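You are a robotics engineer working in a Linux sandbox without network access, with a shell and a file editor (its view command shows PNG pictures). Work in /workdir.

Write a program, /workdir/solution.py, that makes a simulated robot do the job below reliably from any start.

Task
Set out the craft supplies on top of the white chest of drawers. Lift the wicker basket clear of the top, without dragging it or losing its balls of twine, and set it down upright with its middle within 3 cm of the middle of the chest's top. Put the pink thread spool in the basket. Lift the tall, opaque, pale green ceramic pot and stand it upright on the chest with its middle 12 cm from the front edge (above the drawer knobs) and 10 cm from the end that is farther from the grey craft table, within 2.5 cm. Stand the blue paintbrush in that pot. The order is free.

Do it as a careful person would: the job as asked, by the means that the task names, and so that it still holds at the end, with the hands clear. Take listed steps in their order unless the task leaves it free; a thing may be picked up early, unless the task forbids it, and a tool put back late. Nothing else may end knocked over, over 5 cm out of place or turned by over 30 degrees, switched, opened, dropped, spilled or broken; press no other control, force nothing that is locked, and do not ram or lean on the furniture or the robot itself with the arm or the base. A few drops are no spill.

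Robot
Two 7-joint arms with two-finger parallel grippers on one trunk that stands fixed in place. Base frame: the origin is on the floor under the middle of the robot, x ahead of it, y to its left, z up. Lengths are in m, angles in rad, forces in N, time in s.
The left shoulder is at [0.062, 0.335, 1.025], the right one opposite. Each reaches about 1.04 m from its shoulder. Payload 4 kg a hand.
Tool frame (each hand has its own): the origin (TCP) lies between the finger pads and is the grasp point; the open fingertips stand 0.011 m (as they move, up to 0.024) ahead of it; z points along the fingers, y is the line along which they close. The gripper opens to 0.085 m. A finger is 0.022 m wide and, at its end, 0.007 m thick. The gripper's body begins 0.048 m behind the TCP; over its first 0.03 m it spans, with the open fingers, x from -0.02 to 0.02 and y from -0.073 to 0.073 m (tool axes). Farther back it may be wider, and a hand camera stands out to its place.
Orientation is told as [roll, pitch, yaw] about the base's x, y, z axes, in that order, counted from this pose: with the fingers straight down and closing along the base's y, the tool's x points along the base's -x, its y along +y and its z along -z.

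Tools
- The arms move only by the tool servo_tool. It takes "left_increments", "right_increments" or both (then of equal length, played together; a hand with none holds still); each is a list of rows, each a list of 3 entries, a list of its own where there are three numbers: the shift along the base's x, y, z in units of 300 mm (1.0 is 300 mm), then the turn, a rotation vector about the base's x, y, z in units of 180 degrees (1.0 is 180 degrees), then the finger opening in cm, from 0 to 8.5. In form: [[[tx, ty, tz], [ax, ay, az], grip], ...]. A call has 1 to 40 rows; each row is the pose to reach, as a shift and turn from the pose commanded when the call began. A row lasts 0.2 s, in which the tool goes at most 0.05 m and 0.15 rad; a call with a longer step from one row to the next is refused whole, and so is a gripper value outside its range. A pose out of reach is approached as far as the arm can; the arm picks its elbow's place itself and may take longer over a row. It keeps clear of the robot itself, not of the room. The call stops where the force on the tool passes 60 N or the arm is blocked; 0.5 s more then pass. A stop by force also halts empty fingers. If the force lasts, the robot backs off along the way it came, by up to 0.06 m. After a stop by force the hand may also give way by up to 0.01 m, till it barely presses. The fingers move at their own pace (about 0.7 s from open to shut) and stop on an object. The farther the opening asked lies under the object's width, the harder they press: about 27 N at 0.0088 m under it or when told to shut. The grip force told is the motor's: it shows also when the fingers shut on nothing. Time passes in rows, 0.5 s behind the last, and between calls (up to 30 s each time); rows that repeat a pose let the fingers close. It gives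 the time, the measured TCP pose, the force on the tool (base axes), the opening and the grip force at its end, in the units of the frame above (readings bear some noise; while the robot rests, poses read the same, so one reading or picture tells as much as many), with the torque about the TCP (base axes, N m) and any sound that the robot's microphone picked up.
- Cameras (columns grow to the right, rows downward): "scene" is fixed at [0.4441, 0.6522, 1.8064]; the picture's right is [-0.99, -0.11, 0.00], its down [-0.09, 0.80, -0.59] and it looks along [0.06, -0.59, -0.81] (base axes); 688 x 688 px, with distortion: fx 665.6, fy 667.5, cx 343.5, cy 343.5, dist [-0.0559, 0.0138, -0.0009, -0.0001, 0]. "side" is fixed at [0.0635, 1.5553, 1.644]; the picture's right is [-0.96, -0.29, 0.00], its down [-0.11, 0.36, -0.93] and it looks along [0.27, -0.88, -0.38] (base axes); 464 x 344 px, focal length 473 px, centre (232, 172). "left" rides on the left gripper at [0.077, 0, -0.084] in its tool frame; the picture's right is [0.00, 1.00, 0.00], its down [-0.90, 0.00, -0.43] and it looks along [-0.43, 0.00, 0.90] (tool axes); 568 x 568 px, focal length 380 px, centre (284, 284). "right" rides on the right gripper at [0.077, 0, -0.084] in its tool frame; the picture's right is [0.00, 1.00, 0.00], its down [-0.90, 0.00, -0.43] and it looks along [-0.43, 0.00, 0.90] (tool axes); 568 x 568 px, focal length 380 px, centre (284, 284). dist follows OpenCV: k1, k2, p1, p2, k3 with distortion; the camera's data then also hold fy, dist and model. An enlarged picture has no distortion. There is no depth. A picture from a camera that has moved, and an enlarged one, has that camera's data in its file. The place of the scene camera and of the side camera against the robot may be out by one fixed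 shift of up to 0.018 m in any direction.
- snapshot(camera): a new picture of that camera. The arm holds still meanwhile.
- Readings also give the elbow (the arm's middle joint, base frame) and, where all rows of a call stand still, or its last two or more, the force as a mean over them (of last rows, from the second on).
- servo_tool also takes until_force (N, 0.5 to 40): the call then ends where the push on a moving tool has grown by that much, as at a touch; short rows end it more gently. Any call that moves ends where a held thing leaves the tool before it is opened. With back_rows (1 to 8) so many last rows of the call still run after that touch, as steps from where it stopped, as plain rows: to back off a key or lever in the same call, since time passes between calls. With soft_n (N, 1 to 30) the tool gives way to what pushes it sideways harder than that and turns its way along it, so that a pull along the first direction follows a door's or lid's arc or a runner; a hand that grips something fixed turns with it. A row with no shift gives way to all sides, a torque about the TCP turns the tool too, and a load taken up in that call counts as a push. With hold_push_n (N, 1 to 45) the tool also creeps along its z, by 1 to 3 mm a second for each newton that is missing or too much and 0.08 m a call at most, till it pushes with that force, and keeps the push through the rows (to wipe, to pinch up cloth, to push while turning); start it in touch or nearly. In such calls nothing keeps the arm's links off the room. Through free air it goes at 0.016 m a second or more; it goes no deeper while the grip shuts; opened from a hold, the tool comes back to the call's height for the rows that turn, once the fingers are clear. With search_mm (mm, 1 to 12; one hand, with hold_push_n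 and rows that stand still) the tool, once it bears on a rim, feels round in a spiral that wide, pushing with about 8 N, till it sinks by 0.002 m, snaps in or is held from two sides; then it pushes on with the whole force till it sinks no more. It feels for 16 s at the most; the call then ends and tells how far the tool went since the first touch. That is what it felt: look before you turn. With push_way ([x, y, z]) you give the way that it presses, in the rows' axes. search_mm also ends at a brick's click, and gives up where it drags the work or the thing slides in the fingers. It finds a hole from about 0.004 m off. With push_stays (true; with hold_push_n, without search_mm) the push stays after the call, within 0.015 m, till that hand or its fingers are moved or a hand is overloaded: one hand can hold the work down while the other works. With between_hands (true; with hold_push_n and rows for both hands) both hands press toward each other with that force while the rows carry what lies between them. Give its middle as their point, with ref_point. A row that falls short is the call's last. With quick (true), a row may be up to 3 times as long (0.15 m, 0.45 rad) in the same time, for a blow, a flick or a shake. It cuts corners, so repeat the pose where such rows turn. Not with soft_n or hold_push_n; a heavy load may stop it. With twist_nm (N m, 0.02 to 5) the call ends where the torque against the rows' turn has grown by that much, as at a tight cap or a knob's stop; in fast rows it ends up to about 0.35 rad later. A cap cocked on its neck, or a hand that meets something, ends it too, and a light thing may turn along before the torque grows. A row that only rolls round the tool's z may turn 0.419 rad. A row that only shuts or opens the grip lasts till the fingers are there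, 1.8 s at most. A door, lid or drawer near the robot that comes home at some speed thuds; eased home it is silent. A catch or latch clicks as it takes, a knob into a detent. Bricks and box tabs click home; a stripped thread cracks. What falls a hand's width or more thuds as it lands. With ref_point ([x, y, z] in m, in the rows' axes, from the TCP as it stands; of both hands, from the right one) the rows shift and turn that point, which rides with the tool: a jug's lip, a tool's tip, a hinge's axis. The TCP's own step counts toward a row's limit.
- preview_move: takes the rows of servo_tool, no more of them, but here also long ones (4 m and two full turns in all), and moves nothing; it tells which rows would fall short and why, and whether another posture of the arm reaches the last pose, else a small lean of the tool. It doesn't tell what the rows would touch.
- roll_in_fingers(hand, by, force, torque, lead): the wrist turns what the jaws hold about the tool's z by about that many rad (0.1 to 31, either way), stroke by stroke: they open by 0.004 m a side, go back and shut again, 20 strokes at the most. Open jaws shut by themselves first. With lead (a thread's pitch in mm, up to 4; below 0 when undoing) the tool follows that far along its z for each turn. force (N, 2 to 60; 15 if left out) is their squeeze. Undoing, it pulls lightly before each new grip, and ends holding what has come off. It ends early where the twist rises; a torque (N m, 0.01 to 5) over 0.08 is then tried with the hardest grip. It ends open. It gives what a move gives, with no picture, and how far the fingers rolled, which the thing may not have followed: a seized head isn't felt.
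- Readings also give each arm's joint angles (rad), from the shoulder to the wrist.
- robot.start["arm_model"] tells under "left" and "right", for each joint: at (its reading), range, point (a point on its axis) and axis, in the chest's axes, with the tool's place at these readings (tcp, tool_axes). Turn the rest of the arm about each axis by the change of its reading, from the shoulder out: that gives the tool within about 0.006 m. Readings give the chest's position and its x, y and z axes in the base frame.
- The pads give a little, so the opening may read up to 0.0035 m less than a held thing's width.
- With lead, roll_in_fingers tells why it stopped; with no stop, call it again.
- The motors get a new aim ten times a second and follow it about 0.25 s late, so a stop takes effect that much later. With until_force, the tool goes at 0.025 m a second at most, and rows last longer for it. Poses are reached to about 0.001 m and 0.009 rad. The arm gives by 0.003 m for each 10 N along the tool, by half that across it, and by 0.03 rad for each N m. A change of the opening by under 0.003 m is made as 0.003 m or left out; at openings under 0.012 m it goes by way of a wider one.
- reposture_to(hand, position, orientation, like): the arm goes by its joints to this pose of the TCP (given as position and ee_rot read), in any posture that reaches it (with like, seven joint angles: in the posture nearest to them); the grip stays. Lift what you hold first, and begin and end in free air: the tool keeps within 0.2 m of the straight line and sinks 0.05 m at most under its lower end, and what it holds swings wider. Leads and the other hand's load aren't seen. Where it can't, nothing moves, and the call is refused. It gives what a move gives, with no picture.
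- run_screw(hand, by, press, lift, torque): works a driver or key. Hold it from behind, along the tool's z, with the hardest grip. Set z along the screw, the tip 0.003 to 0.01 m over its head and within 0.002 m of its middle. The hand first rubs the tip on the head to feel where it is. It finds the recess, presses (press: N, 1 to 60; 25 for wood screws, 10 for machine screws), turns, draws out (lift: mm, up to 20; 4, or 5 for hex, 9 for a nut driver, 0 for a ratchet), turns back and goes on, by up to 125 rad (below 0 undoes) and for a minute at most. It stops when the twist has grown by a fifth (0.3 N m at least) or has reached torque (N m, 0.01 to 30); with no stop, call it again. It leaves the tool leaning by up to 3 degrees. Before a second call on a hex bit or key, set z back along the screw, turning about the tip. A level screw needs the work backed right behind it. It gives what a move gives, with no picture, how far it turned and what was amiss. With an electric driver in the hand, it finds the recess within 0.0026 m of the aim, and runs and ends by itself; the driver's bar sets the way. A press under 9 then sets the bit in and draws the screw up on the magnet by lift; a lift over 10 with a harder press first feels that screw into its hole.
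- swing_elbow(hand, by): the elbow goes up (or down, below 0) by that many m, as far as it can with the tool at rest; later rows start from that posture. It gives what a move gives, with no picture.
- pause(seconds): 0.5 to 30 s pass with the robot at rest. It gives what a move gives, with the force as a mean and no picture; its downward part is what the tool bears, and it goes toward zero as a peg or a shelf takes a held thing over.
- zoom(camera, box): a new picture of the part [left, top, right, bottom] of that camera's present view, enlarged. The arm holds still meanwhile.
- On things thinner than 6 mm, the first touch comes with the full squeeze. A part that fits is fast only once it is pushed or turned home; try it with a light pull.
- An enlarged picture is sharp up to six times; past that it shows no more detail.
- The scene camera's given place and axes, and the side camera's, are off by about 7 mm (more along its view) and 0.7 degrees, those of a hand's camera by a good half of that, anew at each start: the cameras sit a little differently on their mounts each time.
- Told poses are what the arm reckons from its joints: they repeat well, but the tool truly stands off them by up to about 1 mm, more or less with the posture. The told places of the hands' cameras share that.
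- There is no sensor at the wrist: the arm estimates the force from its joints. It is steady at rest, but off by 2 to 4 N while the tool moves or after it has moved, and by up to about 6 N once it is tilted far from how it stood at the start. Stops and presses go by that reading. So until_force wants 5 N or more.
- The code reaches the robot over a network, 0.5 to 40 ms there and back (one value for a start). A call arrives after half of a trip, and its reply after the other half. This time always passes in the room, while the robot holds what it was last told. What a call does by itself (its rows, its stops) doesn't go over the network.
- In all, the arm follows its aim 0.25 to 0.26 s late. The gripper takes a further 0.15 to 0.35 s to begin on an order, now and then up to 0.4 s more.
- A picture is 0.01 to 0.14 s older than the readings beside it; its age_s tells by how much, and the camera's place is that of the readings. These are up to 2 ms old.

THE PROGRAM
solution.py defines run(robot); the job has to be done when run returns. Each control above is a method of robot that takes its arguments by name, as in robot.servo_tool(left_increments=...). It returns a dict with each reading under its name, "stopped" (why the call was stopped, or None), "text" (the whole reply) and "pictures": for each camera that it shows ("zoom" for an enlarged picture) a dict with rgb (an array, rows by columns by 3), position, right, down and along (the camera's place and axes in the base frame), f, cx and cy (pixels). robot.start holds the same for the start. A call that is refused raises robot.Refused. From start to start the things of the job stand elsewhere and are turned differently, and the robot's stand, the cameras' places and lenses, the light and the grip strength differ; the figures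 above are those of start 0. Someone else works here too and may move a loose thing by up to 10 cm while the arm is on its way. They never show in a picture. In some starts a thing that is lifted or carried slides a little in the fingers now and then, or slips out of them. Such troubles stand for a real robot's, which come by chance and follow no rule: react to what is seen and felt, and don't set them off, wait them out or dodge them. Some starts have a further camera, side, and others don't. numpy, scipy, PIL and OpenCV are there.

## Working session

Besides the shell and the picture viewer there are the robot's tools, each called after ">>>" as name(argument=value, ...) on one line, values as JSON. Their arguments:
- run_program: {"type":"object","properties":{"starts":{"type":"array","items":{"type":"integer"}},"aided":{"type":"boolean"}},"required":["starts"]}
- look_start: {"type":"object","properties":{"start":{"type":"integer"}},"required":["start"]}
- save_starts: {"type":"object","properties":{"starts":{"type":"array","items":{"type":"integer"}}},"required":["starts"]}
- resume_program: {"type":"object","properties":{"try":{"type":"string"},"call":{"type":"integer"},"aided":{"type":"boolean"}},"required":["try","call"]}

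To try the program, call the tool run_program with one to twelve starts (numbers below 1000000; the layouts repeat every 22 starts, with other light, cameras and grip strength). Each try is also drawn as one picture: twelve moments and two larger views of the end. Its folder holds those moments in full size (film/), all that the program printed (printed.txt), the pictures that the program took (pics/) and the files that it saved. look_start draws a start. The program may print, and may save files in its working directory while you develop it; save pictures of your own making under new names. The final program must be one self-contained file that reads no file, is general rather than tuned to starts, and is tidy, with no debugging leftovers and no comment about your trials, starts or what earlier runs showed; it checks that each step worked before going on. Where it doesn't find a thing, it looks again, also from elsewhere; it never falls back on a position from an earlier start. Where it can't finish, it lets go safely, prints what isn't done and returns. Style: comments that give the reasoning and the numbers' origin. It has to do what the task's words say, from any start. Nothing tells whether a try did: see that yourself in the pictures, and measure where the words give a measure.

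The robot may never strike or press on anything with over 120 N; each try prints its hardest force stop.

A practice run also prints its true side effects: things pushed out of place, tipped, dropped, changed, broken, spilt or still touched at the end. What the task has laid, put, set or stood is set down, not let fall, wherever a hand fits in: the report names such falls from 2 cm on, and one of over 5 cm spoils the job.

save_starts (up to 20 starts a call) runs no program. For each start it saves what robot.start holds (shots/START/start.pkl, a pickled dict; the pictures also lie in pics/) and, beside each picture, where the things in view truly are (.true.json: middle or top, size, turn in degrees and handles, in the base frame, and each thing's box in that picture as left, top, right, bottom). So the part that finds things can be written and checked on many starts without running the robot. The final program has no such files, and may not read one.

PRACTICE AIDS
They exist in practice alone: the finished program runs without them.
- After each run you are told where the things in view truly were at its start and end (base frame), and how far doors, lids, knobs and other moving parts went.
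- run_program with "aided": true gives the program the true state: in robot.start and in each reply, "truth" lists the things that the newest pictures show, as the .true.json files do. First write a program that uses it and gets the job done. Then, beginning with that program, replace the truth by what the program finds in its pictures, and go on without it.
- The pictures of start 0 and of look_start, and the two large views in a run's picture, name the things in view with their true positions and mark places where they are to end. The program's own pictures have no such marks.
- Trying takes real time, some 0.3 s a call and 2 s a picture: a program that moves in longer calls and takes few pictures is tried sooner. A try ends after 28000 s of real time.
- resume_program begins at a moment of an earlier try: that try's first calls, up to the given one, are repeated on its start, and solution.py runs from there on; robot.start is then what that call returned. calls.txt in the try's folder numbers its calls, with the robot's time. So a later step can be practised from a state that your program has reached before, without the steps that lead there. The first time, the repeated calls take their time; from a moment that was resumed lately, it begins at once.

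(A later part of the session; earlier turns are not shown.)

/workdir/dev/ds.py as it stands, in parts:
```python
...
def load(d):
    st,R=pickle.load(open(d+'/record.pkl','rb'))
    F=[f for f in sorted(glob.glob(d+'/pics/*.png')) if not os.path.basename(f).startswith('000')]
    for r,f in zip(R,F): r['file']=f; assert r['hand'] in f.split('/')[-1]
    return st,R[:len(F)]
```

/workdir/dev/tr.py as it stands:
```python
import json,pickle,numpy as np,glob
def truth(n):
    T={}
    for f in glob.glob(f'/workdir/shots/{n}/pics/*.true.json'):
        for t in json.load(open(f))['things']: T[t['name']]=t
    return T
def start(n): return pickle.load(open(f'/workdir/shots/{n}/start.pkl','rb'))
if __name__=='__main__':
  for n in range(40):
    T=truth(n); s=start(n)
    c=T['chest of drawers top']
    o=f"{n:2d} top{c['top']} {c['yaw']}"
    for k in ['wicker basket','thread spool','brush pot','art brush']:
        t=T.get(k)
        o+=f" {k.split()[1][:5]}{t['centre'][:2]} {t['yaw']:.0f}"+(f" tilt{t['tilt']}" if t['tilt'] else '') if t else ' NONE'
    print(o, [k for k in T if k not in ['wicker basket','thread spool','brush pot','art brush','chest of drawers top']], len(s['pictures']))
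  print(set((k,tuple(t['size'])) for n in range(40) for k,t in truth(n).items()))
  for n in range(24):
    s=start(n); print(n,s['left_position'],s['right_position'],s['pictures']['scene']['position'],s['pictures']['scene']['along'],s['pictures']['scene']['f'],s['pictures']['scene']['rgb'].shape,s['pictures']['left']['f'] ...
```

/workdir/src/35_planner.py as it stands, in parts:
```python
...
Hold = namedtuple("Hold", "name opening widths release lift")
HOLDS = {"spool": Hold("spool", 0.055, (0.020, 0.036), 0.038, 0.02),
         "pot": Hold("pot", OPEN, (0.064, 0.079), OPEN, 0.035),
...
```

```bash
cd /workdir; cat dev/exp_mess.py; head -40 runs/013_start22/log.txt | cut -c1-330; cat dev/ds.py dev/aided.sh dev/build.sh
```

```text
def run(robot):
    job = Job(robot); rig, world, plan = job.rig, job.world, job.plan
    rng = np.random.default_rng(int(abs(robot.start["left_position"][1]) * 1e5 + robot.start["pictures"]["left"]["rgb"].sum()))
    def tipping(hand, start, hold, held):
        out = []
        for _ in range(300):
            b = world.things["basket"]
            place = to_base(b, [rng.uniform(-.19, -.145), rng.uniform(-.3, .08), 0.030])
            axis = np.cos(0.9) * UP - np.sin(0.9) * heading(rng.uniform(-1.6, 1.6))
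            for pose in poses_for(held, Thing(place, axis), 12):
                if pose[1][2, 2] < -0.25 and pose[1][2, 0] > 0 and plan.room(hand, [pose], 0.05, ("spool",)) > 0.01 and world.clearance(thing_spheres("spool", Thing(place, axis)), ("spool",), None) > 0.02:
                    out.append(Berth(shifted(pose, 0.02 * UP), pose, shifted(pose, 0.08 * UP)))
                    break
            if len(out) > 5: break
        return out
    def anywhere(hand, start, hold, held):
        out = []
        for _ in range(300):
            t = Thing(to_base(world.chest, [rng.uniform(-.17, .06), rng.uniform(-.33, 0), 0.005]), heading(rng.uniform(0, 6.3)))
            sp = thing_spheres("brush", t)
            if world.over_top(sp[3:-3, :3]).all() and world.clearance(sp, ("brush",), None) > 0.03:
                pose = best_first([(plan.room(hand, [p], 0.03, ("brush",)) * 3 - p[1][2, 2], p) for p in poses_for(held, t, 72)])[0]
                out.append(Berth(shifted(pose, 0.03 * UP), pose, backed(pose, 0.07)))
            if len(out) > 5: break
        return out
    job.look_ahead = lambda *a: None
    for name, berths, hands in (("spool", tipping, HANDS), ("brush", anywhere, ("right",))):
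        for attempt in range(2):
            try:
                job.survey(); job.move(name, berths, hands); break
            except Setback as e:
                job.log("mess SETBACK", e); job.let_go()
    del job.look_ahead
    print("not done:", job.work())
[17.1] look survey [('basket', [0.74, 0.16, 0.925], -90.0, 0), ('spool', [0.451, 0.062, 0.881], -105.0, 0), ('pot', [0.505, 0.273, 0.915], 48.0, 0), ('brush', [0.562, -0.113, 0.865], -176.0, 0)]
[17.1] grasp spool left [  0. -14.   0.] 0.055 tipping
[21.4] look confirm spool [('basket', [0.74, 0.16, 0.925], -90.0, 0), ('spool', [0.451, 0.062, 0.881], -105.0, 0), ('pot', [0.505, 0.273, 0.915], 48.0, 0), ('brush', [0.562, -0.113, 0.865], -176.0, 0)]
[23.8] look confirm spool [('basket', [0.74, 0.16, 0.925], -90.0, 0), ('spool', [0.451, 0.062, 0.881], -105.0, 0), ('pot', [0.505, 0.273, 0.915], 48.0, 0), ('brush', [0.562, -0.113, 0.865], -176.0, 0)]
[26.9] approach left spool 0.0009728766053269455
[26.9] look confirm spool [('basket', [0.74, 0.16, 0.925], -90.0, 0), ('spool', [0.451, 0.062, 0.881], -105.0, 0), ('pot', [0.505, 0.273, 0.915], 48.0, 0), ('brush', [0.562, -0.113, 0.865], -176.0, 0)]
[28.8] grip spool [(0.0272, array([0.4481, 0.0626, 0.8992]))]
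[29.9] berth spool [-0.116  -0.0041  0.0411] [  4.1669 -53.7529 -70.5972] [  4.1669 -53.7529 -70.5972] 24 0.0138359976175363
[35.3] berth spool [-0.0831 -0.0884  0.0392] [ 37.6457 -52.4507  52.1204] [ 37.6457 -52.4507  52.1204] 25 0.019983374981244
[41.2] berth spool [-0.121   0.0002  0.0411] [ -28.0013  -46.5695 -104.3118] [ -28.0013  -46.5695 -104.3118] 36 0.013571921737252647
[49.1] berth spool [-0.097   0.0004  0.0396] [ 58.3736 -21.5816  33.7693] [ 58.3736 -21.5816  33.7693] 37 0.0027536674411887674
[59.5] set down early by -0.007747946001145996 [([2.7, 0.1, 2.0], 0.0272)]
[70.7] look survey [('basket', [0.74, 0.16, 0.925], -90.0, 0), ('spool', [0.55, 0.004, 0.874], -18.0, 90), ('pot', [0.505, 0.273, 0.915], 48.0, 0), ('brush', [0.562, -0.113, 0.865], -176.0, 0)]
[70.7] grasp brush right [   1.0463  -14.9635 -176.    ] 0.024 anywhere
[78.0] look confirm brush [('basket', [0.74, 0.16, 0.925], -90.0, 0), ('spool', [0.55, 0.004, 0.874], -18.0, 90), ('pot', [0.505, 0.273, 0.915], 48.0, 0), ('brush', [0.562, -0.113, 0.865], -176.0, 0)]
[80.5] look confirm brush [('basket', [0.74, 0.16, 0.925], -90.0, 0), ('spool', [0.55, 0.004, 0.874], -18.0, 90), ('pot', [0.505, 0.273, 0.915], 48.0, 0), ('brush', [0.562, -0.113, 0.865], -176.0, 0)]
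[83.8] approach left brush 0.004629705374463369
[84.6] look confirm brush [('basket', [0.74, 0.16, 0.925], -90.0, 0), ('spool', [0.55, 0.004, 0.874], -18.0, 90), ('pot', [0.505, 0.273, 0.915], 48.0, 0), ('brush', [0.562, -0.113, 0.865], -176.0, 0)]
[86.4] grip brush [(0.0092, array([ 0.5352, -0.1142,  0.8868]))]
[87.8] berth brush [-0.0606 -0.1742  0.0268] [-0.8436 15.0104  6.4334] [-0.8436 15.0104  6.4334] 37 0.02
[96.0] berth brush [-0.0395 -0.1186  0.0268] [-11.6804  -9.4502 126.5267] [-11.6804  -9.4502 126.5267] 28 0.02
[102.4] berth brush [-0.1582 -0.2171  0.0268] [  11.5263   -9.6842 -125.6022] [  11.5263   -9.6842 -125.6022] 48 0.02
[113.6] berth brush [ 0.0326 -0.2532  0.0268] [-14.6128  -3.8265 111.2183] [-14.6128  -3.8265 111.2183] 46 0.02
[124.3] berth brush [-0.1128 -0.1058  0.0268] [ -9.5115 -11.8472 150.312 ] [ -9.5115 -11.8472 150.312 ] 10 0.02
[127.3] berth brush [-0.1128 -0.1058  0.0268] [ -9.5115 -11.8472 150.312 ] [ -9.5115 -11.8472 150.312 ] 3 0.02
[131.1] set down early by -7.265695042374225e-05 [([1.5, -0.7, 2.2], 0.0092)]
[135.0] mess SETBACK the brush could not be put in its place
[147.6] look survey [('basket', [0.74, 0.16, 0.925], -90.0, 0), ('spool', [0.55, 0.004, 0.874], -18.0, 90), ('pot', [0.505, 0.273, 0.915], 48.0, 0), ('brush', [0.57, -0.12, 0.865], 150.0, 0)]
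[147.6] grasp brush right [ -7.5    -12.9904 150.    ] 0.024 anywhere
[154.0] look confirm brush [('basket', [0.74, 0.16, 0.925], -90.0, 0), ('spool', [0.55, 0.004, 0.874], -18.0, 90), ('pot', [0.505, 0.273, 0.915], 48.0, 0), ('brush', [0.57, -0.12, 0.865], 150.0, 0)]
[156.4] look confirm brush [('basket', [0.74, 0.16, 0.925], -90.0, 0), ('spool', [0.55, 0.004, 0.874], -18.0, 90), ('pot', [0.505, 0.273, 0.915], 48.0, 0), ('brush', [0.57, -0.12, 0.865], 150.0, 0)]
[159.7] approach left brush 0.00464789350656362
[160.4] look confirm brush [('basket', [0.74, 0.16, 0.925], -90.0, 0), ('spool', [0.55, 0.004, 0.874], -18.0, 90), ('pot', [0.505, 0.273, 0.915], 48.0, 0), ('brush', [0.57, -0.12, 0.865], 150.0, 0)]
[162.1] grip brush [(0.0092, array([ 0.5463, -0.1067,  0.8868]))]
[163.4] berth brush [-0.0195 -0.251   0.0268] [ 14.4159  -4.6719 -99.8802] [ 14.4159  -4.6719 -99.8802] 48 0.02
[174.4] berth brush [ 0.0106 -0.1342  0.0268] [ -2.1421 -14.862  170.2804] [ -2.1421 -14.862  170.2804] 50 0.02
[186.0] berth brush [-0.0019 -0.1982  0.0268] [   6.3532  -13.7491 -163.0467] [   6.3532  -13.7491 -163.0467] 8 0.02
[188.4] berth brush [-0.1066 -0.1769  0.0268] [ 10.231   11.1673 -50.3255] [ 10.231   11.1673 -50.3255] 48 0.02
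[199.6] berth brush [-0.1131 -0.1056  0.0268] [ -9.5085 -11.8478 150.3116] [ -9.5085 -11.8478 150.3116] 41 0.02
[209.6] berth brush [-0.1131 -0.1056  0.0268] [ -9.5085 -11.8478 150.3116] [ -9.5085 -11.8478 150.3116] 3 0.02
"""Recorded views with their truth."""
import pickle,glob,json,os,cv2,numpy as np
def pic(path):
    j=json.load(open(path[:-4]+'.json')); p={k:(np.array(v) if isinstance(v,list) else v) for k,v in j.items()}
    p['rgb']=cv2.imread(path)[:,:,::-1].copy(); return p
def runs(pat='01[01]'): return sorted(glob.glob(f'/workdir/runs/{pat}_start*'),key=lambda d:(d.split('/')[-1][:3],int(d.split('start')[-1])))
def load(d):
    st,R=pickle.load(open(d+'/record.pkl','rb'))
    F=[f for f in sorted(glob.glob(d+'/pics/*.png')) if not os.path.basename(f).startswith('000')]
    for r,f in zip(R,F): r['file']=f; assert r['hand'] in f.split('/')[-1]
    return st,R[:len(F)]
#!/bin/bash
cd /workdir; cat src/00_head.py src/20_plan.py src/30_rig.py src/35_planner.py src/40_job.py src/aided.py > ${1:-solution.py}
#!/bin/bash
cd /workdir; cat src/[0-9]*.py > dev/sol.py
```

```bash
cd /workdir; ls runs/013_start22 runs/013_start22/pics | head -40; cat dev/fake.py; ls shots/0 shots/0/pics; cat shots/0/pics/*scene.true.json | head -80
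```

```text
runs/013_start22:
calls.txt
film
film.png
log.txt
pics
printed.txt
record.pkl
solution.py

runs/013_start22/pics:
000_left.json
000_left.png
000_right.json
000_right.png
000_scene.json
000_scene.png
000_side.json
000_side.png
007_left.json
007_left.png
008_right.json
008_right.png
009_scene.json
009_scene.png
011_left.json
011_left.png
012_scene.json
012_scene.png
014_left.json
014_left.png
015_scene.json
015_scene.png
017_left.json
017_left.png
018_scene.json
018_scene.png
037_left.json
037_left.png
038_right.json
"""Kinematic stand-in for the robot, to test the planner on many layouts."""
import sys,os,time; sys.path.insert(0,'/workdir/dev')
os.environ['OMP_NUM_THREADS']='1'; os.environ['OPENBLAS_NUM_THREADS']='1'
from aid import *; import aid
from tr import truth,start
if os.environ.get('PK'):
    x,tl=eval(os.environ['PK']); aid.PARK.update({hand: camera_pose(np.array([x, side * 0.28, 1.49]), -side * 0.2, tl) for hand, side in zip(HANDS, (1, -1))})
KEY={v:k for k,v in NAMES.items()}
WIDTH={'spool':.0277,'pot':.073,'brush':.009,'basket':.008}
class Fake:
    class Refused(Exception): pass
    def __init__(s,n,seed=0):
        st=start(n); T=truth(n); s.t=0; rng=np.random.default_rng(abs(seed)*100+n+5000*(seed<0))
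        s.start={k:v for k,v in st.items() if k!='pictures'}; s.start['truth']=list(T.values())
        s.rig=Rig(s); s.q={h:s.rig.joints(h) for h in HANDS}; s.p={h:s.rig.pose(h) for h in HANDS}; s.w={h:OPEN for h in HANDS}
        s.world=World(); s.world.chest=Thing(np.array(T['chest of drawers top']['top']),heading(0))
        s.T=s.world.things; s.T.update({NAMES[k]:Job.true_thing(None,t) for k,t in T.items() if k in NAMES}); s.held={}
        s.moved=None
        if seed<0:
            name=['spool','spool','brush','pot'][(-seed-1)%4]; b=s.T['basket']
            for _ in range(2000):
                ax=heading(rng.uniform(0,6.3)); r=CYLINDERS[name][0]
                if name=='spool': c=to_base(b,[rng.uniform(-.18,-.1),rng.uniform(-.25,.2),r])
                else: c=to_base(s.world.chest,[rng.uniform(-.2,.1),rng.uniform(-.36,.1 if name=='brush' else .3),r])
                new=Thing(c,ax); sp=thing_spheres(name,new)
                if s.world.over_top(c,.02) and s.world.clearance(sp,(name,),None)>-.002 and (basket_wall_offset(sp[:,:3],b)[0]).min()>0:
                    s.T[name]=new; s.moved=(name,np.round(to_local(s.world.chest,c)[:2],3).tolist(),round(float(np.degrees(bearing(ax)))),round(float(s.world.clearance(sp,(name,),None)),3)); break
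        if seed>0:
            name=rng.choice(['basket','pot','spool','brush','brush'])
            for _ in range(200):
                t=s.T[name]; new=Thing(t.centre+heading(rng.uniform(0,6.3))*rng.uniform(.03,.1),turn(UP*rng.normal()*(.1 if name=='basket' else .2))@t.axis)
                if name=='basket':
                    c=to_base(new,[(x*.124,y*.18,0) for x in(-1,1) for y in(-1,1)]); l=to_local(s.world.chest,c)
                    ok=l[:,0].max()<.225 and np.abs(l[:,1]).max()<.46 and all((basket_wall_offset(thing_spheres(k,s.T[k])[:,:3]*[1,1,0]+[0,0,1],new)[0]-thing_spheres(k,s.T[k])[:,3]).min()>.015 for k in CYLINDERS)
                else:
                    sp=thing_spheres(name,new)
                    ok=s.world.over_top(new.centre,.03) and s.world.clearance(sp,(name,),None)>.012 and (basket_wall_offset(sp[:,:3]*[1,1,0]+[0,0,1],s.T['basket'])[0]-sp[:,3]).min()>.012
                if ok: s.T[name]=new; s.moved=(str(name),np.round(to_local(s.world.chest,new.centre)[:2],3).tolist(),round(float(np.degrees(bearing(new.axis))))); break
    def reply(s,stopped=None):
        r={'time':round(s.t,1),'stopped':stopped}
        for h in HANDS:
            r[h+'_position']=s.p[h][0]; r[h+'_ee_rot']=Rotation.from_matrix(s.p[h][1]@DOWN_POSE).as_euler('xyz'); r[h+'_joint angles']=s.q[h]; r[h+'_gripper_width']=s.w[h]; r[h+'_wrist_force']=[0,0,0]
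        return r
    def snapshot(s,camera):
        r=s.reply(); r['truth']=[]
        for n,t in s.T.items():
            tilt=np.degrees(np.arcsin(t.axis[2])) if n=='brush' else 0 if n=='basket' or standing(t) else 90
            r['truth'].append(dict(name=KEY[n],centre=t.centre.round(4).tolist(),yaw=round(np.degrees(bearing(t.axis))-90*(n!='brush'),1),tilt=tilt))
        return r
    def reposture_to(s,hand,position,orientation,like):
        A=s.rig.arms[hand]; g=[]; dev=0; low=9; p0=s.p[hand][0]; p1=np.array(position)
        for u in np.linspace(0,1,20):
            pts,_,tcp,tool=A.forward(s.q[hand]+(np.array(like)-s.q[hand])*u)
            g.append(s.world.clearance(np.concatenate([link_spheres(pts),placed(hand_spheres(OPEN),(tcp,tool))])))
            d=p1-p0; dev=max(dev,np.linalg.norm(tcp-p0-d*np.clip((tcp-p0)@d/max(d@d,1e-9),0,1))); low=min(low,tcp[2]-min(p0[2],p1[2]))
        if dev>.2 or low<-.05: print('FAKE refused',hand); raise s.Refused()
        if min(g)<.02: print(f'   FAKE: reposture gap {min(g):.3f} dev {dev:.3f} low {low:.3f}',s.q[hand].round(2))
        s.q[hand]=np.array(like); s.p[hand]=(p1,Rotation.from_euler('xyz',orientation).as_matrix()@DOWN_POSE); s.w[hand]=OPEN; s.t+=3; return s.reply()
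    def servo_tool(s,left_increments=None,right_increments=None,until_force=None):
        rows={h:r for h,r in zip(HANDS,(left_increments,right_increments)) if r}; stopped=None
        for h,R in rows.items():
            p0=s.p[h]
            down=until_force and h in s.held and R[-1][0][2]<0 and len(R)<40
            for sh,ro,g in R:
                pose=(p0[0]+np.array(sh)*.3,turn(np.array(ro)*np.pi)@p0[1])
                assert np.linalg.norm(pose[0]-s.p[h][0])<.05 and np.linalg.norm(turn_between(s.p[h][1],pose[1]))<.15
                if down and pose[0][2]<p0[0][2]+R[-1][0][2]*.3+.0115: stopped='touch'; break
                got=s.rig.arms[h].follow(s.q[h],pose)
                if got is None: print('   FAKE: unreachable',h,pose[0].round(3),s.q[h].round(2)); stopped='short'; break
                s.q[h],s.p[h]=got[0],pose; P=got[1]; sp=P[5]-P[1]
                if s.t>20: s.sw=max(getattr(s,'sw',0),np.degrees(np.arccos(min(1,unit(np.cross(sp,P[3]-P[1]))@unit(np.cross(sp,UP))))))
            g=R[-1][2]/100
            if g==0 and h not in s.held:
                n=min(s.T,key=lambda n:thing_distance(s.p[h][0]+.015*s.p[h][1][:,2],n,s.T[n])+(.02 if n=='brush' and s.T[n].axis[2]>.5 else 0))
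                s.held[h]=(n,{k:(clamped if k==n!='basket' else lambda x:x)(in_hand(s.T[k],s.p[h])) for k in s.world.riders(n)})
            if h in s.held:
                n,c=s.held[h]; s.T.update({k:from_hand(v,s.p[h]) for k,v in c.items()})
                if g>0:
                    del s.held[h]
                    if n=='basket': s.T[n]=Thing(np.r_[s.T[n].centre[:2],TOP],heading(bearing(s.T[n].axis)))
                    if n=='brush' and s.T[n].axis[2]>.7:
                        a=heading(bearing(s.T[n].axis)); ax=.87*UP+.493*a; s.T[n]=Thing(s.T['pot'].centre-.048*UP-.029*a+ax*.1125,ax)
                    elif n=='brush': s.T[n]=Thing(np.r_[s.T[n].centre[:2],.865],heading(bearing(s.T[n].axis)))
                    elif n!='basket': s.T[n]=Thing(s.T[n].centre-.0005*UP,UP if standing(s.T[n]) else heading(bearing(s.T[n].axis)))
            s.w[h]=(.043 if s.held[h][0]=='spool' and abs(s.held[h][1]['spool'].axis[1])>.7 else WIDTH[s.held[h][0]]) if h in s.held else g
        s.t+=.2*len(R)+.5
        return s.reply(stopped)
def one(a):
    n,seed=a; L=[]
    Job.log=lambda self,*a:L.append(' '.join(map(str,a))); np.set_printoptions(precision=3,suppress=True,linewidth=200)
    f=Fake(n,seed); t=time.process_time(); job=Job(f); Job.record=[]
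    import io,contextlib; buf=io.StringIO()
    with contextlib.redirect_stdout(buf): undone=job.work()
    steps=[l.split()[1][:2]+l.split()[2][0]+'E'*('0.066' in l)+'>'+l.split()[-1][:2] if l.startswith('grasp') else l.split()[-1][2:5] if l.startswith('berth') else 'ba' if l.startswith('basket') else '<'+l[:8]+l[-22:]*l.startswith('NOWAY')+l[8:44]*l.startswith('SETB')+'>' for l in L if l.startswith(('grasp','berth','basket','SETBACK','NOWAY'))]
    return f"{n} {seed} {f.moved} undone={undone} t={f.t:.0f} cpu={time.process_time()-t:.0f} sw={f.sw:.0f} {' '.join(steps[:24])} {buf.getvalue()[:200] if 'FAKE' in buf.getvalue() else ''}",L
if __name__=='__main__':
    from multiprocessing import Pool
    ns=eval(sys.argv[1]); seeds=eval(sys.argv[2]); jobs=[(n,s) for s in seeds for n in ns]
    with Pool(2) as P:
        for r,L in P.imap(one,jobs):
            print(r,flush=True)
            if len(jobs)==1: print('\n'.join(l for l in L if not l.startswith('look')))
shots/0:
fix.pkl
pics
start.pkl

shots/0/pics:
000_left.json
000_left.png
000_left.true.json
000_right.json
000_right.png
000_right.true.json
000_scene.json
000_scene.png
000_scene.true.json
000_side.json
000_side.png
000_side.true.json
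{"time_s": 0.0, "things": [{"name": "wicker basket", "centre": [0.74, 0.16, 0.925], "size": [0.36, 0.25, 0.13], "yaw": -90.0, "tilt": 0, "foot_top_z": [0.86, 0.99], "box": [56, 283, 279, 531]}, {"name": "chest of drawers top", "top": [0.66, 0.0, 0.86], "size": [0.788, 0.438], "yaw": -90.0}, {"name": "thread spool", "centre": [0.451, 0.062, 0.881], "size": [0.028, 0.028, 0.043], "yaw": -105.0, "tilt": 0, "foot_top_z": [0.86, 0.903], "box": [371, 371, 389, 399]}, {"name": "brush pot", "centre": [0.505, 0.273, 0.915], "size": [0.074, 0.074, 0.11], "yaw": 48.0, "tilt": 0, "foot_top_z": [0.86, 0.97], "box": [302, 454, 358, 534]}, {"name": "art brush", "centre": [0.562, -0.113, 0.865], "size": [0.225, 0.009, 0.01], "yaw": -176.0, "tilt": 0, "foot_top_z": [0.86, 0.87], "box": [275, 300, 388, 306]}]}
```

```bash
cd /workdir; grep -n -E "spool" runs/013_start22/log.txt | grep -v "look " | cut -c1-230 | sed -n 8,30p; grep -E "confirm spool" runs/013_start22/log.txt | sed -n 4,12p | cut -c1-150; python -c "
import sys; sys.path.insert(0,'dev')
from ds import *
st,R=load('runs/013_start22')
print([(i,r['tag'],r['hand']) for i,r in enumerate(R) if 'spool' in r['tag']][:24])
print([t for t in R[-1]['truth'] if 'spool' in t['name']])
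"
```

```text
44:[229.6] grasp spool left [22.8254 -7.4164 72.    ] 0.055 basket_berths
47:[240.5] approach left spool 0.0009862313355838265
49:[242.6] grip spool [(0.0165, array([ 0.5478, -0.0024,  0.8884]))]
50:[242.6] SETBACK the left hand has no hold on the spool None [ 0.677  0.965 -0.286  0.949  0.593  1.513 -2.243] [ 0.035 -0.227 -0.012  1.155 -0.096  1.569  0.119]
52:[260.2] grasp spool left [22.8254 -7.4164 72.    ] 0.055 basket_berths
55:[267.9] MOVED confirm spool spool [0.55  0.003 0.874] [0.475 0.049 0.874] -7.0 90
56:[267.9] SETBACK the spool has been moved None [ 0.707  0.955 -0.319  0.803  0.595  1.66  -2.203] [ 0.035 -0.227 -0.012  1.155 -0.096  1.569  0.119]
58:[281.6] grasp spool left [23.8211 -2.9249 83.    ] 0.055 basket_berths
61:[293.0] approach left spool 0.001182920150978906
63:[295.0] grip spool [(0.0165, array([0.4738, 0.0418, 0.8897]))]
64:[295.0] SETBACK the left hand has no hold on the spool None [ 0.611  0.819 -0.368  1.276  0.56   1.433 -2.541] [ 0.035 -0.227 -0.012  1.155 -0.096  1.569  0.119]
66:[312.1] grasp spool left [23.8211 -2.9249 83.    ] 0.055 basket_berths
69:[323.5] approach left spool 0.00034277043739450695
71:[325.8] grip spool [(0.0165, array([0.4752, 0.0419, 0.8885]))]
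72:[325.8] SETBACK the left hand has no hold on the spool None [ 0.616  0.822 -0.353  1.267  0.55   1.433 -2.527] [ 0.035 -0.227 -0.012  1.155 -0.096  1.569  0.119]
74:[342.7] grasp spool left [23.8211 -2.9249 83.    ] 0.055 basket_berths
77:[354.0] approach left spool 0.0004934957543174901
79:[355.9] grip spool [(0.0165, array([0.4755, 0.0417, 0.8894]))]
80:[355.9] SETBACK the left hand has no hold on the spool None [ 0.621  0.822 -0.351  1.267  0.555  1.435 -2.529] [ 0.035 -0.227 -0.012  1.155 -0.096  1.569  0.119]
82:[372.8] grasp spool left [23.8211 -2.9249 83.    ] 0.055 basket_berths
85:[384.3] approach left spool 0.0007426011534392083
87:[386.2] grip spool [(0.0168, array([0.4711, 0.0428, 0.8902]))]
88:[386.2] SETBACK the left hand has no hold on the spool None [ 0.618  0.815 -0.36   1.281  0.555  1.433 -2.541] [ 0.035 -0.227 -0.012  1.155 -0.096  1.569  0.119]
[234.8] look confirm spool [('basket', [0.74, 0.16, 0.925], -90.0, 0), ('spool', [0.55, 0.004, 0.874], -18.0, 90), ('pot', [0.505, 0.273, 0.915], 48.0
[237.4] look confirm spool [('basket', [0.74, 0.16, 0.925], -90.0, 0), ('spool', [0.55, 0.004, 0.874], -18.0, 90), ('pot', [0.505, 0.273, 0.915], 48.0
[240.5] look confirm spool [('basket', [0.74, 0.16, 0.925], -90.0, 0), ('spool', [0.55, 0.004, 0.874], -18.0, 90), ('pot', [0.505, 0.273, 0.915], 48.0
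[265.3] look confirm spool [('basket', [0.74, 0.16, 0.925], -90.0, 0), ('spool', [0.55, 0.003, 0.874], -18.0, 90), ('pot', [0.505, 0.273, 0.915], 48.0
[267.9] look confirm spool [('basket', [0.74, 0.16, 0.925], -90.0, 0), ('spool', [0.475, 0.049, 0.874], -7.0, 90), ('pot', [0.505, 0.273, 0.915], 48.0
[267.9] MOVED confirm spool spool [0.55  0.003 0.874] [0.475 0.049 0.874] -7.0 90
[287.7] look confirm spool [('basket', [0.74, 0.16, 0.925], -90.0, 0), ('spool', [0.475, 0.049, 0.874], -7.0, 90), ('pot', [0.505, 0.273, 0.915], 48.0
[290.1] look confirm spool [('basket', [0.74, 0.16, 0.925], -90.0, 0), ('spool', [0.475, 0.049, 0.874], -7.0, 90), ('pot', [0.505, 0.273, 0.915], 48.0
[293.0] look confirm spool [('basket', [0.74, 0.16, 0.925], -90.0, 0), ('spool', [0.475, 0.049, 0.874], -7.0, 90), ('pot', [0.505, 0.273, 0.915], 48.0
[(3, 'confirm spool', 'left'), (4, 'confirm spool', 'scene'), (5, 'confirm spool', 'left'), (6, 'confirm spool', 'scene'), (7, 'confirm spool', 'left'), (8, 'confirm spool', 'scene'), (30, 'confirm spool', 'left'), (31, 'confirm spool', 'scene'), (32, 'confirm spool', 'left'), (33, 'confirm spool', 'scene'), (34, 'confirm spool', 'left'), (35, 'confirm spool', 'scene'), (39, 'confirm spool', 'left'), (40, 'confirm spool', 'scene'), (41, 'confirm spool', 'left'), (42, 'confirm spool', 'scene'), (46, 'confirm spool', 'left'), (47, 'confirm spool', 'scene'), (48, 'confirm spool', 'left'), (49, 'confirm spool', 'scene'), (50, 'confirm spool', 'left'), (51, 'confirm spool', 'scene'), (55, 'confirm spool', 'left'), (56, 'confirm spool', 'scene')]
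[{'name': 'thread spool', 'centre': [0.453, 0.051, 0.874], 'size': [0.028, 0.028, 0.043], 'yaw': 173.0, 'tilt': 90, 'foot_top_z': [0.854, 0.894]}]
```

```bash
cd /workdir; python -c "
import sys; sys.path.insert(0,'dev')
from ds import *
st,R=load('runs/013_start22')
ims=[cv2.imread(R[i]['file']) for i in (30,32,34)]
cv2.imwrite('dev/a.jpg',np.hstack(ims))
"
```

```text
(no output)
```

View /workdir/dev/a.jpg

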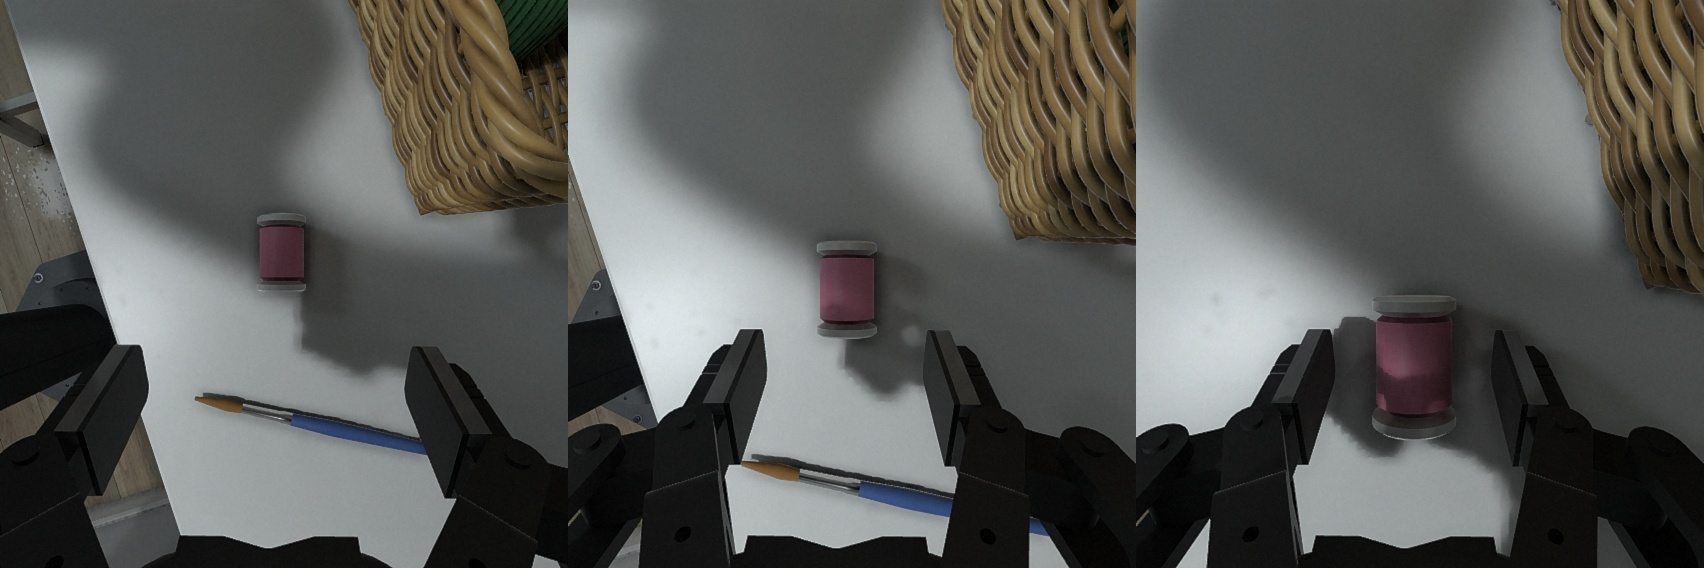

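```bash
cd /workdir; sed -i 's/Hold("spool", 0.055, (0.020, 0.036), 0.038, 0.02)/Hold("spool", 0.055, (0.012, 0.036), 0.038, 0.02)/' src/35_planner.py; bash dev/aided.sh; python -c "import ast;ast.parse(open('solution.py').read())"
```

```text
(no output)
```

>>> run_program(starts=[25,26,27,28,29,30,31,32,33,34,35,36], aided=true)

```text
start 25: the program ran to its end; ended at 170 s after 110 calls; force stops 0; side effects: none; picture: runs/014_start25/film.png
truly, at the start (base frame, m): wicker basket middle [0.79, 0.234, 0.925], turned -90.0 degrees; chest of drawers top top [0.71, 0.0, 0.86], turned -90.0 degrees; thread spool middle [0.561, 0.235, 0.881], turned 63.0 degrees; brush pot middle [0.551, 0.345, 0.915], turned -173.0 degrees; art brush middle [0.561, -0.146, 0.865], turned -31.0 degrees
truly, at the end (base frame, m): wicker basket middle [0.71, -0.001, 0.925], turned -90.0 degrees; chest of drawers top top [0.71, 0.0, 0.86], turned -90.0 degrees; thread spool middle [0.76, 0.114, 0.889], turned 93.0 degrees; brush pot middle [0.604, -0.3, 0.915], turned 142.0 degrees; art brush middle [0.624, -0.312, 0.964], turned -27.0 degrees
truly, parts that move: top chest drawer slides from 0 (shut) to 343 (open) mm: 0 at the start, 0 to 0 on the way, 0 at the end; second chest drawer slides from 0 (shut) to 343 (open) mm: 0 at the start, 0 to 0 on the way, 0 at the end; wide daylight lamp switch turns from -14 (shut) to 14 (open) degrees: 14 at the start, 14 to 14 on the way, 14 at the end
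not done: []

start 26: the program ran to its end; ended at 181 s after 111 calls; force stops 0; side effects: none; picture: runs/014_start26/film.png
truly, at the start (base frame, m): wicker basket middle [0.84, 0.242, 0.925], turned -90.0 degrees; chest of drawers top top [0.76, 0.0, 0.86], turned -90.0 degrees; thread spool middle [0.588, 0.217, 0.881], turned -68.0 degrees; brush pot middle [0.59, 0.329, 0.915], turned -125.0 degrees; art brush middle [0.648, -0.113, 0.865], turned -146.0 degrees
truly, at the end (base frame, m): wicker basket middle [0.762, 0.002, 0.925], turned -90.0 degrees; chest of drawers top top [0.76, 0.0, 0.86], turned -90.0 degrees; thread spool middle [0.826, 0.117, 0.889], turned -52.0 degrees; brush pot middle [0.655, -0.301, 0.915], turned -173.0 degrees; art brush middle [0.665, -0.321, 0.964], turned -61.0 degrees
truly, parts that move: top chest drawer slides from 0 (shut) to 343 (open) mm: 0 at the start, 0 to 0 on the way, 0 at the end; second chest drawer slides from 0 (shut) to 343 (open) mm: 0 at the start, 0 to 0 on the way, 0 at the end; wide daylight lamp switch turns from -14 (shut) to 14 (open) degrees: 14 at the start, 14 to 14 on the way, 14 at the end
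not done: []

start 27: the program ran to its end; ended at 125 s after 73 calls; force stops 0; side effects: none; picture: runs/014_start27/film.png
truly, at the start (base frame, m): wicker basket middle [0.79, 0.251, 0.925], turned -90.0 degrees; chest of drawers top top [0.71, 0.0, 0.86], turned -90.0 degrees; thread spool middle [0.623, 0.24, 0.881], turned 171.0 degrees; brush pot middle [0.547, 0.306, 0.915], turned -3.0 degrees; art brush middle [0.526, -0.091, 0.865], turned 60.0 degrees
truly, at the end (base frame, m): wicker basket middle [0.79, 0.251, 0.925], turned -90.0 degrees; chest of drawers top top [0.71, 0.0, 0.86], turned -90.0 degrees; thread spool middle [0.851, 0.365, 0.889], turned 170.0 degrees; brush pot middle [0.604, -0.301, 0.915], turned -48.0 degrees; art brush middle [0.642, -0.258, 0.865], turned 4.0 degrees
truly, parts that move: top chest drawer slides from 0 (shut) to 343 (open) mm: 0 at the start, 0 to 0 on the way, 0 at the end; second chest drawer slides from 0 (shut) to 343 (open) mm: 0 at the start, 0 to 0 on the way, 0 at the end; wide daylight lamp switch turns from -14 (shut) to 14 (open) degrees: 14 at the start, 14 to 14 on the way, 14 at the end
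Setback: the carry was stopped (stopped in row 26 (right hand): the arm was blocked (upper arm on something outside); the commanded pose is now the measured one).
Setback: no free way for the right hand.
Setback: no free way for the right hand.
Setback: no free way for the right hand.
Setback: no free way for the right hand.
Setback: no free way for the right hand.
Setback: no free way for the right hand.
Setback: no free way for the right hand.
Setback: no free way for the right hand.
Setback: no free way for the right hand.
Setback: no free way for the right hand.
Setback: no free way for the right hand.
Setback: no free way for the right hand.
Setback: no free way for the right hand.
Setback: no free way for the right hand.
Setback: no free way for the right hand.
Setback: no free way for the right hand.
Setback: no free way for the right hand.
not done: ['brush', 'basket']

start 28: the program ran to its end; ended at 166 s after 110 calls; force stops 0; side effects: none; picture: runs/014_start28/film.png
truly, at the start (base frame, m): wicker basket middle [0.74, 0.172, 0.925], turned -90.0 degrees; chest of drawers top top [0.66, 0.0, 0.86], turned -90.0 degrees; thread spool middle [0.466, 0.059, 0.881], turned 175.0 degrees; brush pot middle [0.564, 0.288, 0.915], turned -1.0 degrees; art brush middle [0.644, -0.146, 0.865], turned -74.0 degrees; ball of twine middle [0.7, 0.272, 0.903], turned -90.0 degrees; ball of twine middle [0.7, 0.112, 0.903], turned -10.0 degrees
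truly, at the end (base frame, m): wicker basket middle [0.661, 0.0, 0.925], turned -90.0 degrees; chest of drawers top top [0.66, 0.0, 0.86], turned -90.0 degrees; thread spool middle [0.711, 0.11, 0.889], turned -141.0 degrees; brush pot middle [0.555, -0.299, 0.915], turned -46.0 degrees; art brush middle [0.566, -0.319, 0.964], turned -60.0 degrees
truly, parts that move: top chest drawer slides from 0 (shut) to 343 (open) mm: 0 at the start, 0 to 0 on the way, 0 at the end; second chest drawer slides from 0 (shut) to 343 (open) mm: 0 at the start, 0 to 0 on the way, 0 at the end; wide daylight lamp switch turns from -14 (shut) to 14 (open) degrees: 14 at the start, 14 to 14 on the way, 14 at the end
not done: []

start 29: the program ran to its end; ended at 208 s after 123 calls; force stops 0; side effects: none; picture: runs/014_start29/film.png
truly, at the start (base frame, m): wicker basket middle [0.84, 0.16, 0.925], turned -90.0 degrees; chest of drawers top top [0.76, 0.0, 0.86], turned -90.0 degrees; thread spool middle [0.571, 0.005, 0.881], turned 68.0 degrees; brush pot middle [0.591, 0.294, 0.915], turned -19.0 degrees; art brush middle [0.603, -0.209, 0.865], turned 170.0 degrees
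truly, at the end (base frame, m): wicker basket middle [0.76, -0.001, 0.925], turned -90.0 degrees; chest of drawers top top [0.76, 0.0, 0.86], turned -90.0 degrees; thread spool middle [0.819, 0.114, 0.889], turned 97.0 degrees; brush pot middle [0.655, -0.301, 0.915], turned -65.0 degrees; art brush middle [0.654, -0.325, 0.963], turned -87.0 degrees
truly, parts that move: top chest drawer slides from 0 (shut) to 343 (open) mm: 0 at the start, 0 to 0 on the way, 0 at the end; second chest drawer slides from 0 (shut) to 343 (open) mm: 0 at the start, 0 to 0 on the way, 0 at the end; wide daylight lamp switch turns from -14 (shut) to 14 (open) degrees: 14 at the start, 14 to 14 on the way, 14 at the end
Setback: the spool has been moved.
not done: []

start 30: the program ran to its end; ended at 171 s after 110 calls; force stops 0; side effects: none; picture: runs/014_start30/film.png
truly, at the start (base frame, m): wicker basket middle [0.79, 0.171, 0.925], turned -90.0 degrees; chest of drawers top top [0.71, 0.0, 0.86], turned -90.0 degrees; thread spool middle [0.55, 0.082, 0.881], turned 82.0 degrees; brush pot middle [0.566, 0.313, 0.915], turned -127.0 degrees; art brush middle [0.553, -0.205, 0.865], turned -18.0 degrees
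truly, at the end (base frame, m): wicker basket middle [0.711, -0.001, 0.925], turned -90.0 degrees; chest of drawers top top [0.71, 0.0, 0.86], turned -90.0 degrees; thread spool middle [0.776, 0.11, 0.889], turned 111.0 degrees; brush pot middle [0.605, -0.3, 0.915], turned -173.0 degrees; art brush middle [0.615, -0.321, 0.964], turned -58.0 degrees
truly, parts that move: top chest drawer slides from 0 (shut) to 343 (open) mm: 0 at the start, 0 to 0 on the way, 0 at the end; second chest drawer slides from 0 (shut) to 343 (open) mm: 0 at the start, 0 to 0 on the way, 0 at the end; wide daylight lamp switch turns from -14 (shut) to 14 (open) degrees: 14 at the start, 14 to 14 on the way, 14 at the end
not done: []

start 31: the program ran to its end; ended at 200 s after 122 calls; force stops 0; side effects: none; picture: runs/014_start31/film.png
truly, at the start (base frame, m): wicker basket middle [0.84, 0.263, 0.925], turned -90.0 degrees; chest of drawers top top [0.76, 0.0, 0.86], turned -90.0 degrees; thread spool middle [0.557, 0.206, 0.881], turned 67.0 degrees; brush pot middle [0.591, 0.306, 0.915], turned -167.0 degrees; art brush middle [0.602, 0.03, 0.865], turned -31.0 degrees
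truly, at the end (base frame, m): wicker basket middle [0.761, -0.001, 0.925], turned -90.0 degrees; chest of drawers top top [0.76, 0.0, 0.86], turned -90.0 degrees; thread spool middle [0.825, 0.115, 0.889], turned 96.0 degrees; brush pot middle [0.654, -0.3, 0.915], turned 145.0 degrees; art brush middle [0.674, -0.313, 0.963], turned -28.0 degrees
truly, parts that move: top chest drawer slides from 0 (shut) to 343 (open) mm: 0 at the start, 0 to 0 on the way, 0 at the end; second chest drawer slides from 0 (shut) to 343 (open) mm: 0 at the start, 0 to 0 on the way, 0 at the end; wide daylight lamp switch turns from -14 (shut) to 14 (open) degrees: 14 at the start, 14 to 14 on the way, 14 at the end
Setback: the pot has been moved.
not done: []

start 32: the program ran to its end; ended at 197 s after 123 calls; force stops 0; side effects: none; picture: runs/014_start32/film.png
truly, at the start (base frame, m): wicker basket middle [0.79, 0.24, 0.925], turned -90.0 degrees; chest of drawers top top [0.71, 0.0, 0.86], turned -90.0 degrees; thread spool middle [0.531, 0.0, 0.881], turned -162.0 degrees; brush pot middle [0.595, 0.361, 0.915], turned -180.0 degrees; art brush middle [0.553, -0.172, 0.865], turned 165.0 degrees
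truly, at the end (base frame, m): wicker basket middle [0.709, -0.001, 0.925], turned -90.0 degrees; chest of drawers top top [0.71, 0.0, 0.86], turned -90.0 degrees; thread spool middle [0.759, 0.113, 0.889], turned -116.0 degrees; brush pot middle [0.604, -0.301, 0.915], turned 134.0 degrees; art brush middle [0.603, -0.324, 0.963], turned -90.0 degrees
truly, parts that move: top chest drawer slides from 0 (shut) to 343 (open) mm: 0 at the start, 0 to 0 on the way, 0 at the end; second chest drawer slides from 0 (shut) to 343 (open) mm: 0 at the start, 0 to 0 on the way, 0 at the end; wide daylight lamp switch turns from -14 (shut) to 14 (open) degrees: 14 at the start, 14 to 14 on the way, 14 at the end
Setback: the pot has been moved.
not done: []

start 33: the program ran to its end; ended at 176 s after 110 calls; force stops 0; side effects: none; picture: runs/014_start33/film.png
truly, at the start (base frame, m): wicker basket middle [0.79, 0.265, 0.925], turned -90.0 degrees; chest of drawers top top [0.71, 0.0, 0.86], turned -90.0 degrees; thread spool middle [0.497, 0.234, 0.881], turned -176.0 degrees; brush pot middle [0.585, 0.336, 0.915], turned 133.0 degrees; art brush middle [0.575, -0.128, 0.865], turned -46.0 degrees
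truly, at the end (base frame, m): wicker basket middle [0.711, 0.0, 0.925], turned -90.0 degrees; chest of drawers top top [0.71, 0.0, 0.86], turned -90.0 degrees; thread spool middle [0.76, 0.114, 0.889], turned -127.0 degrees; brush pot middle [0.604, -0.297, 0.915], turned 81.0 degrees; art brush middle [0.615, -0.317, 0.964], turned -59.0 degrees
truly, parts that move: top chest drawer slides from 0 (shut) to 343 (open) mm: 0 at the start, 0 to 0 on the way, 0 at the end; second chest drawer slides from 0 (shut) to 343 (open) mm: 0 at the start, 0 to 0 on the way, 0 at the end; wide daylight lamp switch turns from -14 (shut) to 14 (open) degrees: 14 at the start, 14 to 14 on the way, 14 at the end
not done: []

start 34: the program ran to its end; ended at 185 s after 111 calls; force stops 0; side effects: none; picture: runs/014_start34/film.png
truly, at the start (base frame, m): wicker basket middle [0.79, 0.272, 0.925], turned -90.0 degrees; chest of drawers top top [0.71, 0.0, 0.86], turned -90.0 degrees; thread spool middle [0.519, 0.238, 0.881], turned 98.0 degrees; brush pot middle [0.614, 0.346, 0.915], turned 89.0 degrees; art brush middle [0.573, -0.191, 0.865], turned 162.0 degrees
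truly, at the end (base frame, m): wicker basket middle [0.71, -0.001, 0.925], turned -90.0 degrees; chest of drawers top top [0.71, 0.0, 0.86], turned -90.0 degrees; thread spool middle [0.765, 0.114, 0.889], turned 144.0 degrees; brush pot middle [0.605, -0.3, 0.915], turned 45.0 degrees; art brush middle [0.608, -0.323, 0.963], turned -88.0 degrees
truly, parts that move: top chest drawer slides from 0 (shut) to 343 (open) mm: 0 at the start, 0 to 0 on the way, 0 at the end; second chest drawer slides from 0 (shut) to 343 (open) mm: 0 at the start, 0 to 0 on the way, 0 at the end; wide daylight lamp switch turns from -14 (shut) to 14 (open) degrees: 14 at the start, 14 to 14 on the way, 14 at the end
not done: []

start 35: the program ran to its end; ended at 199 s after 127 calls; force stops 0; side effects: none; picture: runs/014_start35/film.png
truly, at the start (base frame, m): wicker basket middle [0.79, 0.164, 0.925], turned -90.0 degrees; chest of drawers top top [0.71, 0.0, 0.86], turned -90.0 degrees; thread spool middle [0.553, 0.028, 0.881], turned -143.0 degrees; brush pot middle [0.562, 0.358, 0.915], turned 162.0 degrees; art brush middle [0.613, -0.2, 0.865], turned -21.0 degrees
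truly, at the end (base frame, m): wicker basket middle [0.71, -0.002, 0.925], turned -90.0 degrees; chest of drawers top top [0.71, 0.0, 0.86], turned -90.0 degrees; thread spool middle [0.775, 0.108, 0.889], turned -113.0 degrees; brush pot middle [0.605, -0.301, 0.915], turned 117.0 degrees; art brush middle [0.622, -0.319, 0.964], turned -35.0 degrees
truly, parts that move: top chest drawer slides from 0 (shut) to 343 (open) mm: 0 at the start, 0 to 0 on the way, 0 at the end; second chest drawer slides from 0 (shut) to 343 (open) mm: 0 at the start, 0 to 0 on the way, 0 at the end; wide daylight lamp switch turns from -14 (shut) to 14 (open) degrees: 14 at the start, 14 to 14 on the way, 14 at the end
Setback: the right hand has no hold on the brush.
Setback: the right hand has no hold on the brush.
not done: []

start 36: the program ran to its end; ended at 188 s after 112 calls; force stops 0; side effects: none; picture: runs/014_start36/film.png
truly, at the start (base frame, m): wicker basket middle [0.74, 0.243, 0.925], turned -90.0 degrees; chest of drawers top top [0.66, 0.0, 0.86], turned -90.0 degrees; thread spool middle [0.452, 0.095, 0.881], turned -126.0 degrees; brush pot middle [0.54, 0.323, 0.915], turned 44.0 degrees; art brush middle [0.694, -0.146, 0.865], turned 87.0 degrees; ball of twine middle [0.7, 0.183, 0.903], turned -10.0 degrees; ball of twine middle [0.7, 0.343, 0.903], turned -90.0 degrees
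truly, at the end (base frame, m): wicker basket middle [0.659, 0.0, 0.925], turned -90.0 degrees; chest of drawers top top [0.66, 0.0, 0.86], turned -90.0 degrees; thread spool middle [0.709, 0.109, 0.889], turned -90.0 degrees; brush pot middle [0.555, -0.3, 0.915], turned -1.0 degrees; art brush middle [0.578, -0.301, 0.963], turned 2.0 degrees
truly, parts that move: top chest drawer slides from 0 (shut) to 343 (open) mm: 0 at the start, 0 to 0 on the way, 0 at the end; second chest drawer slides from 0 (shut) to 343 (open) mm: 0 at the start, 0 to 0 on the way, 0 at the end; wide daylight lamp switch turns from -14 (shut) to 14 (open) degrees: 14 at the start, 14 to 14 on the way, 14 at the end
not done: []
```

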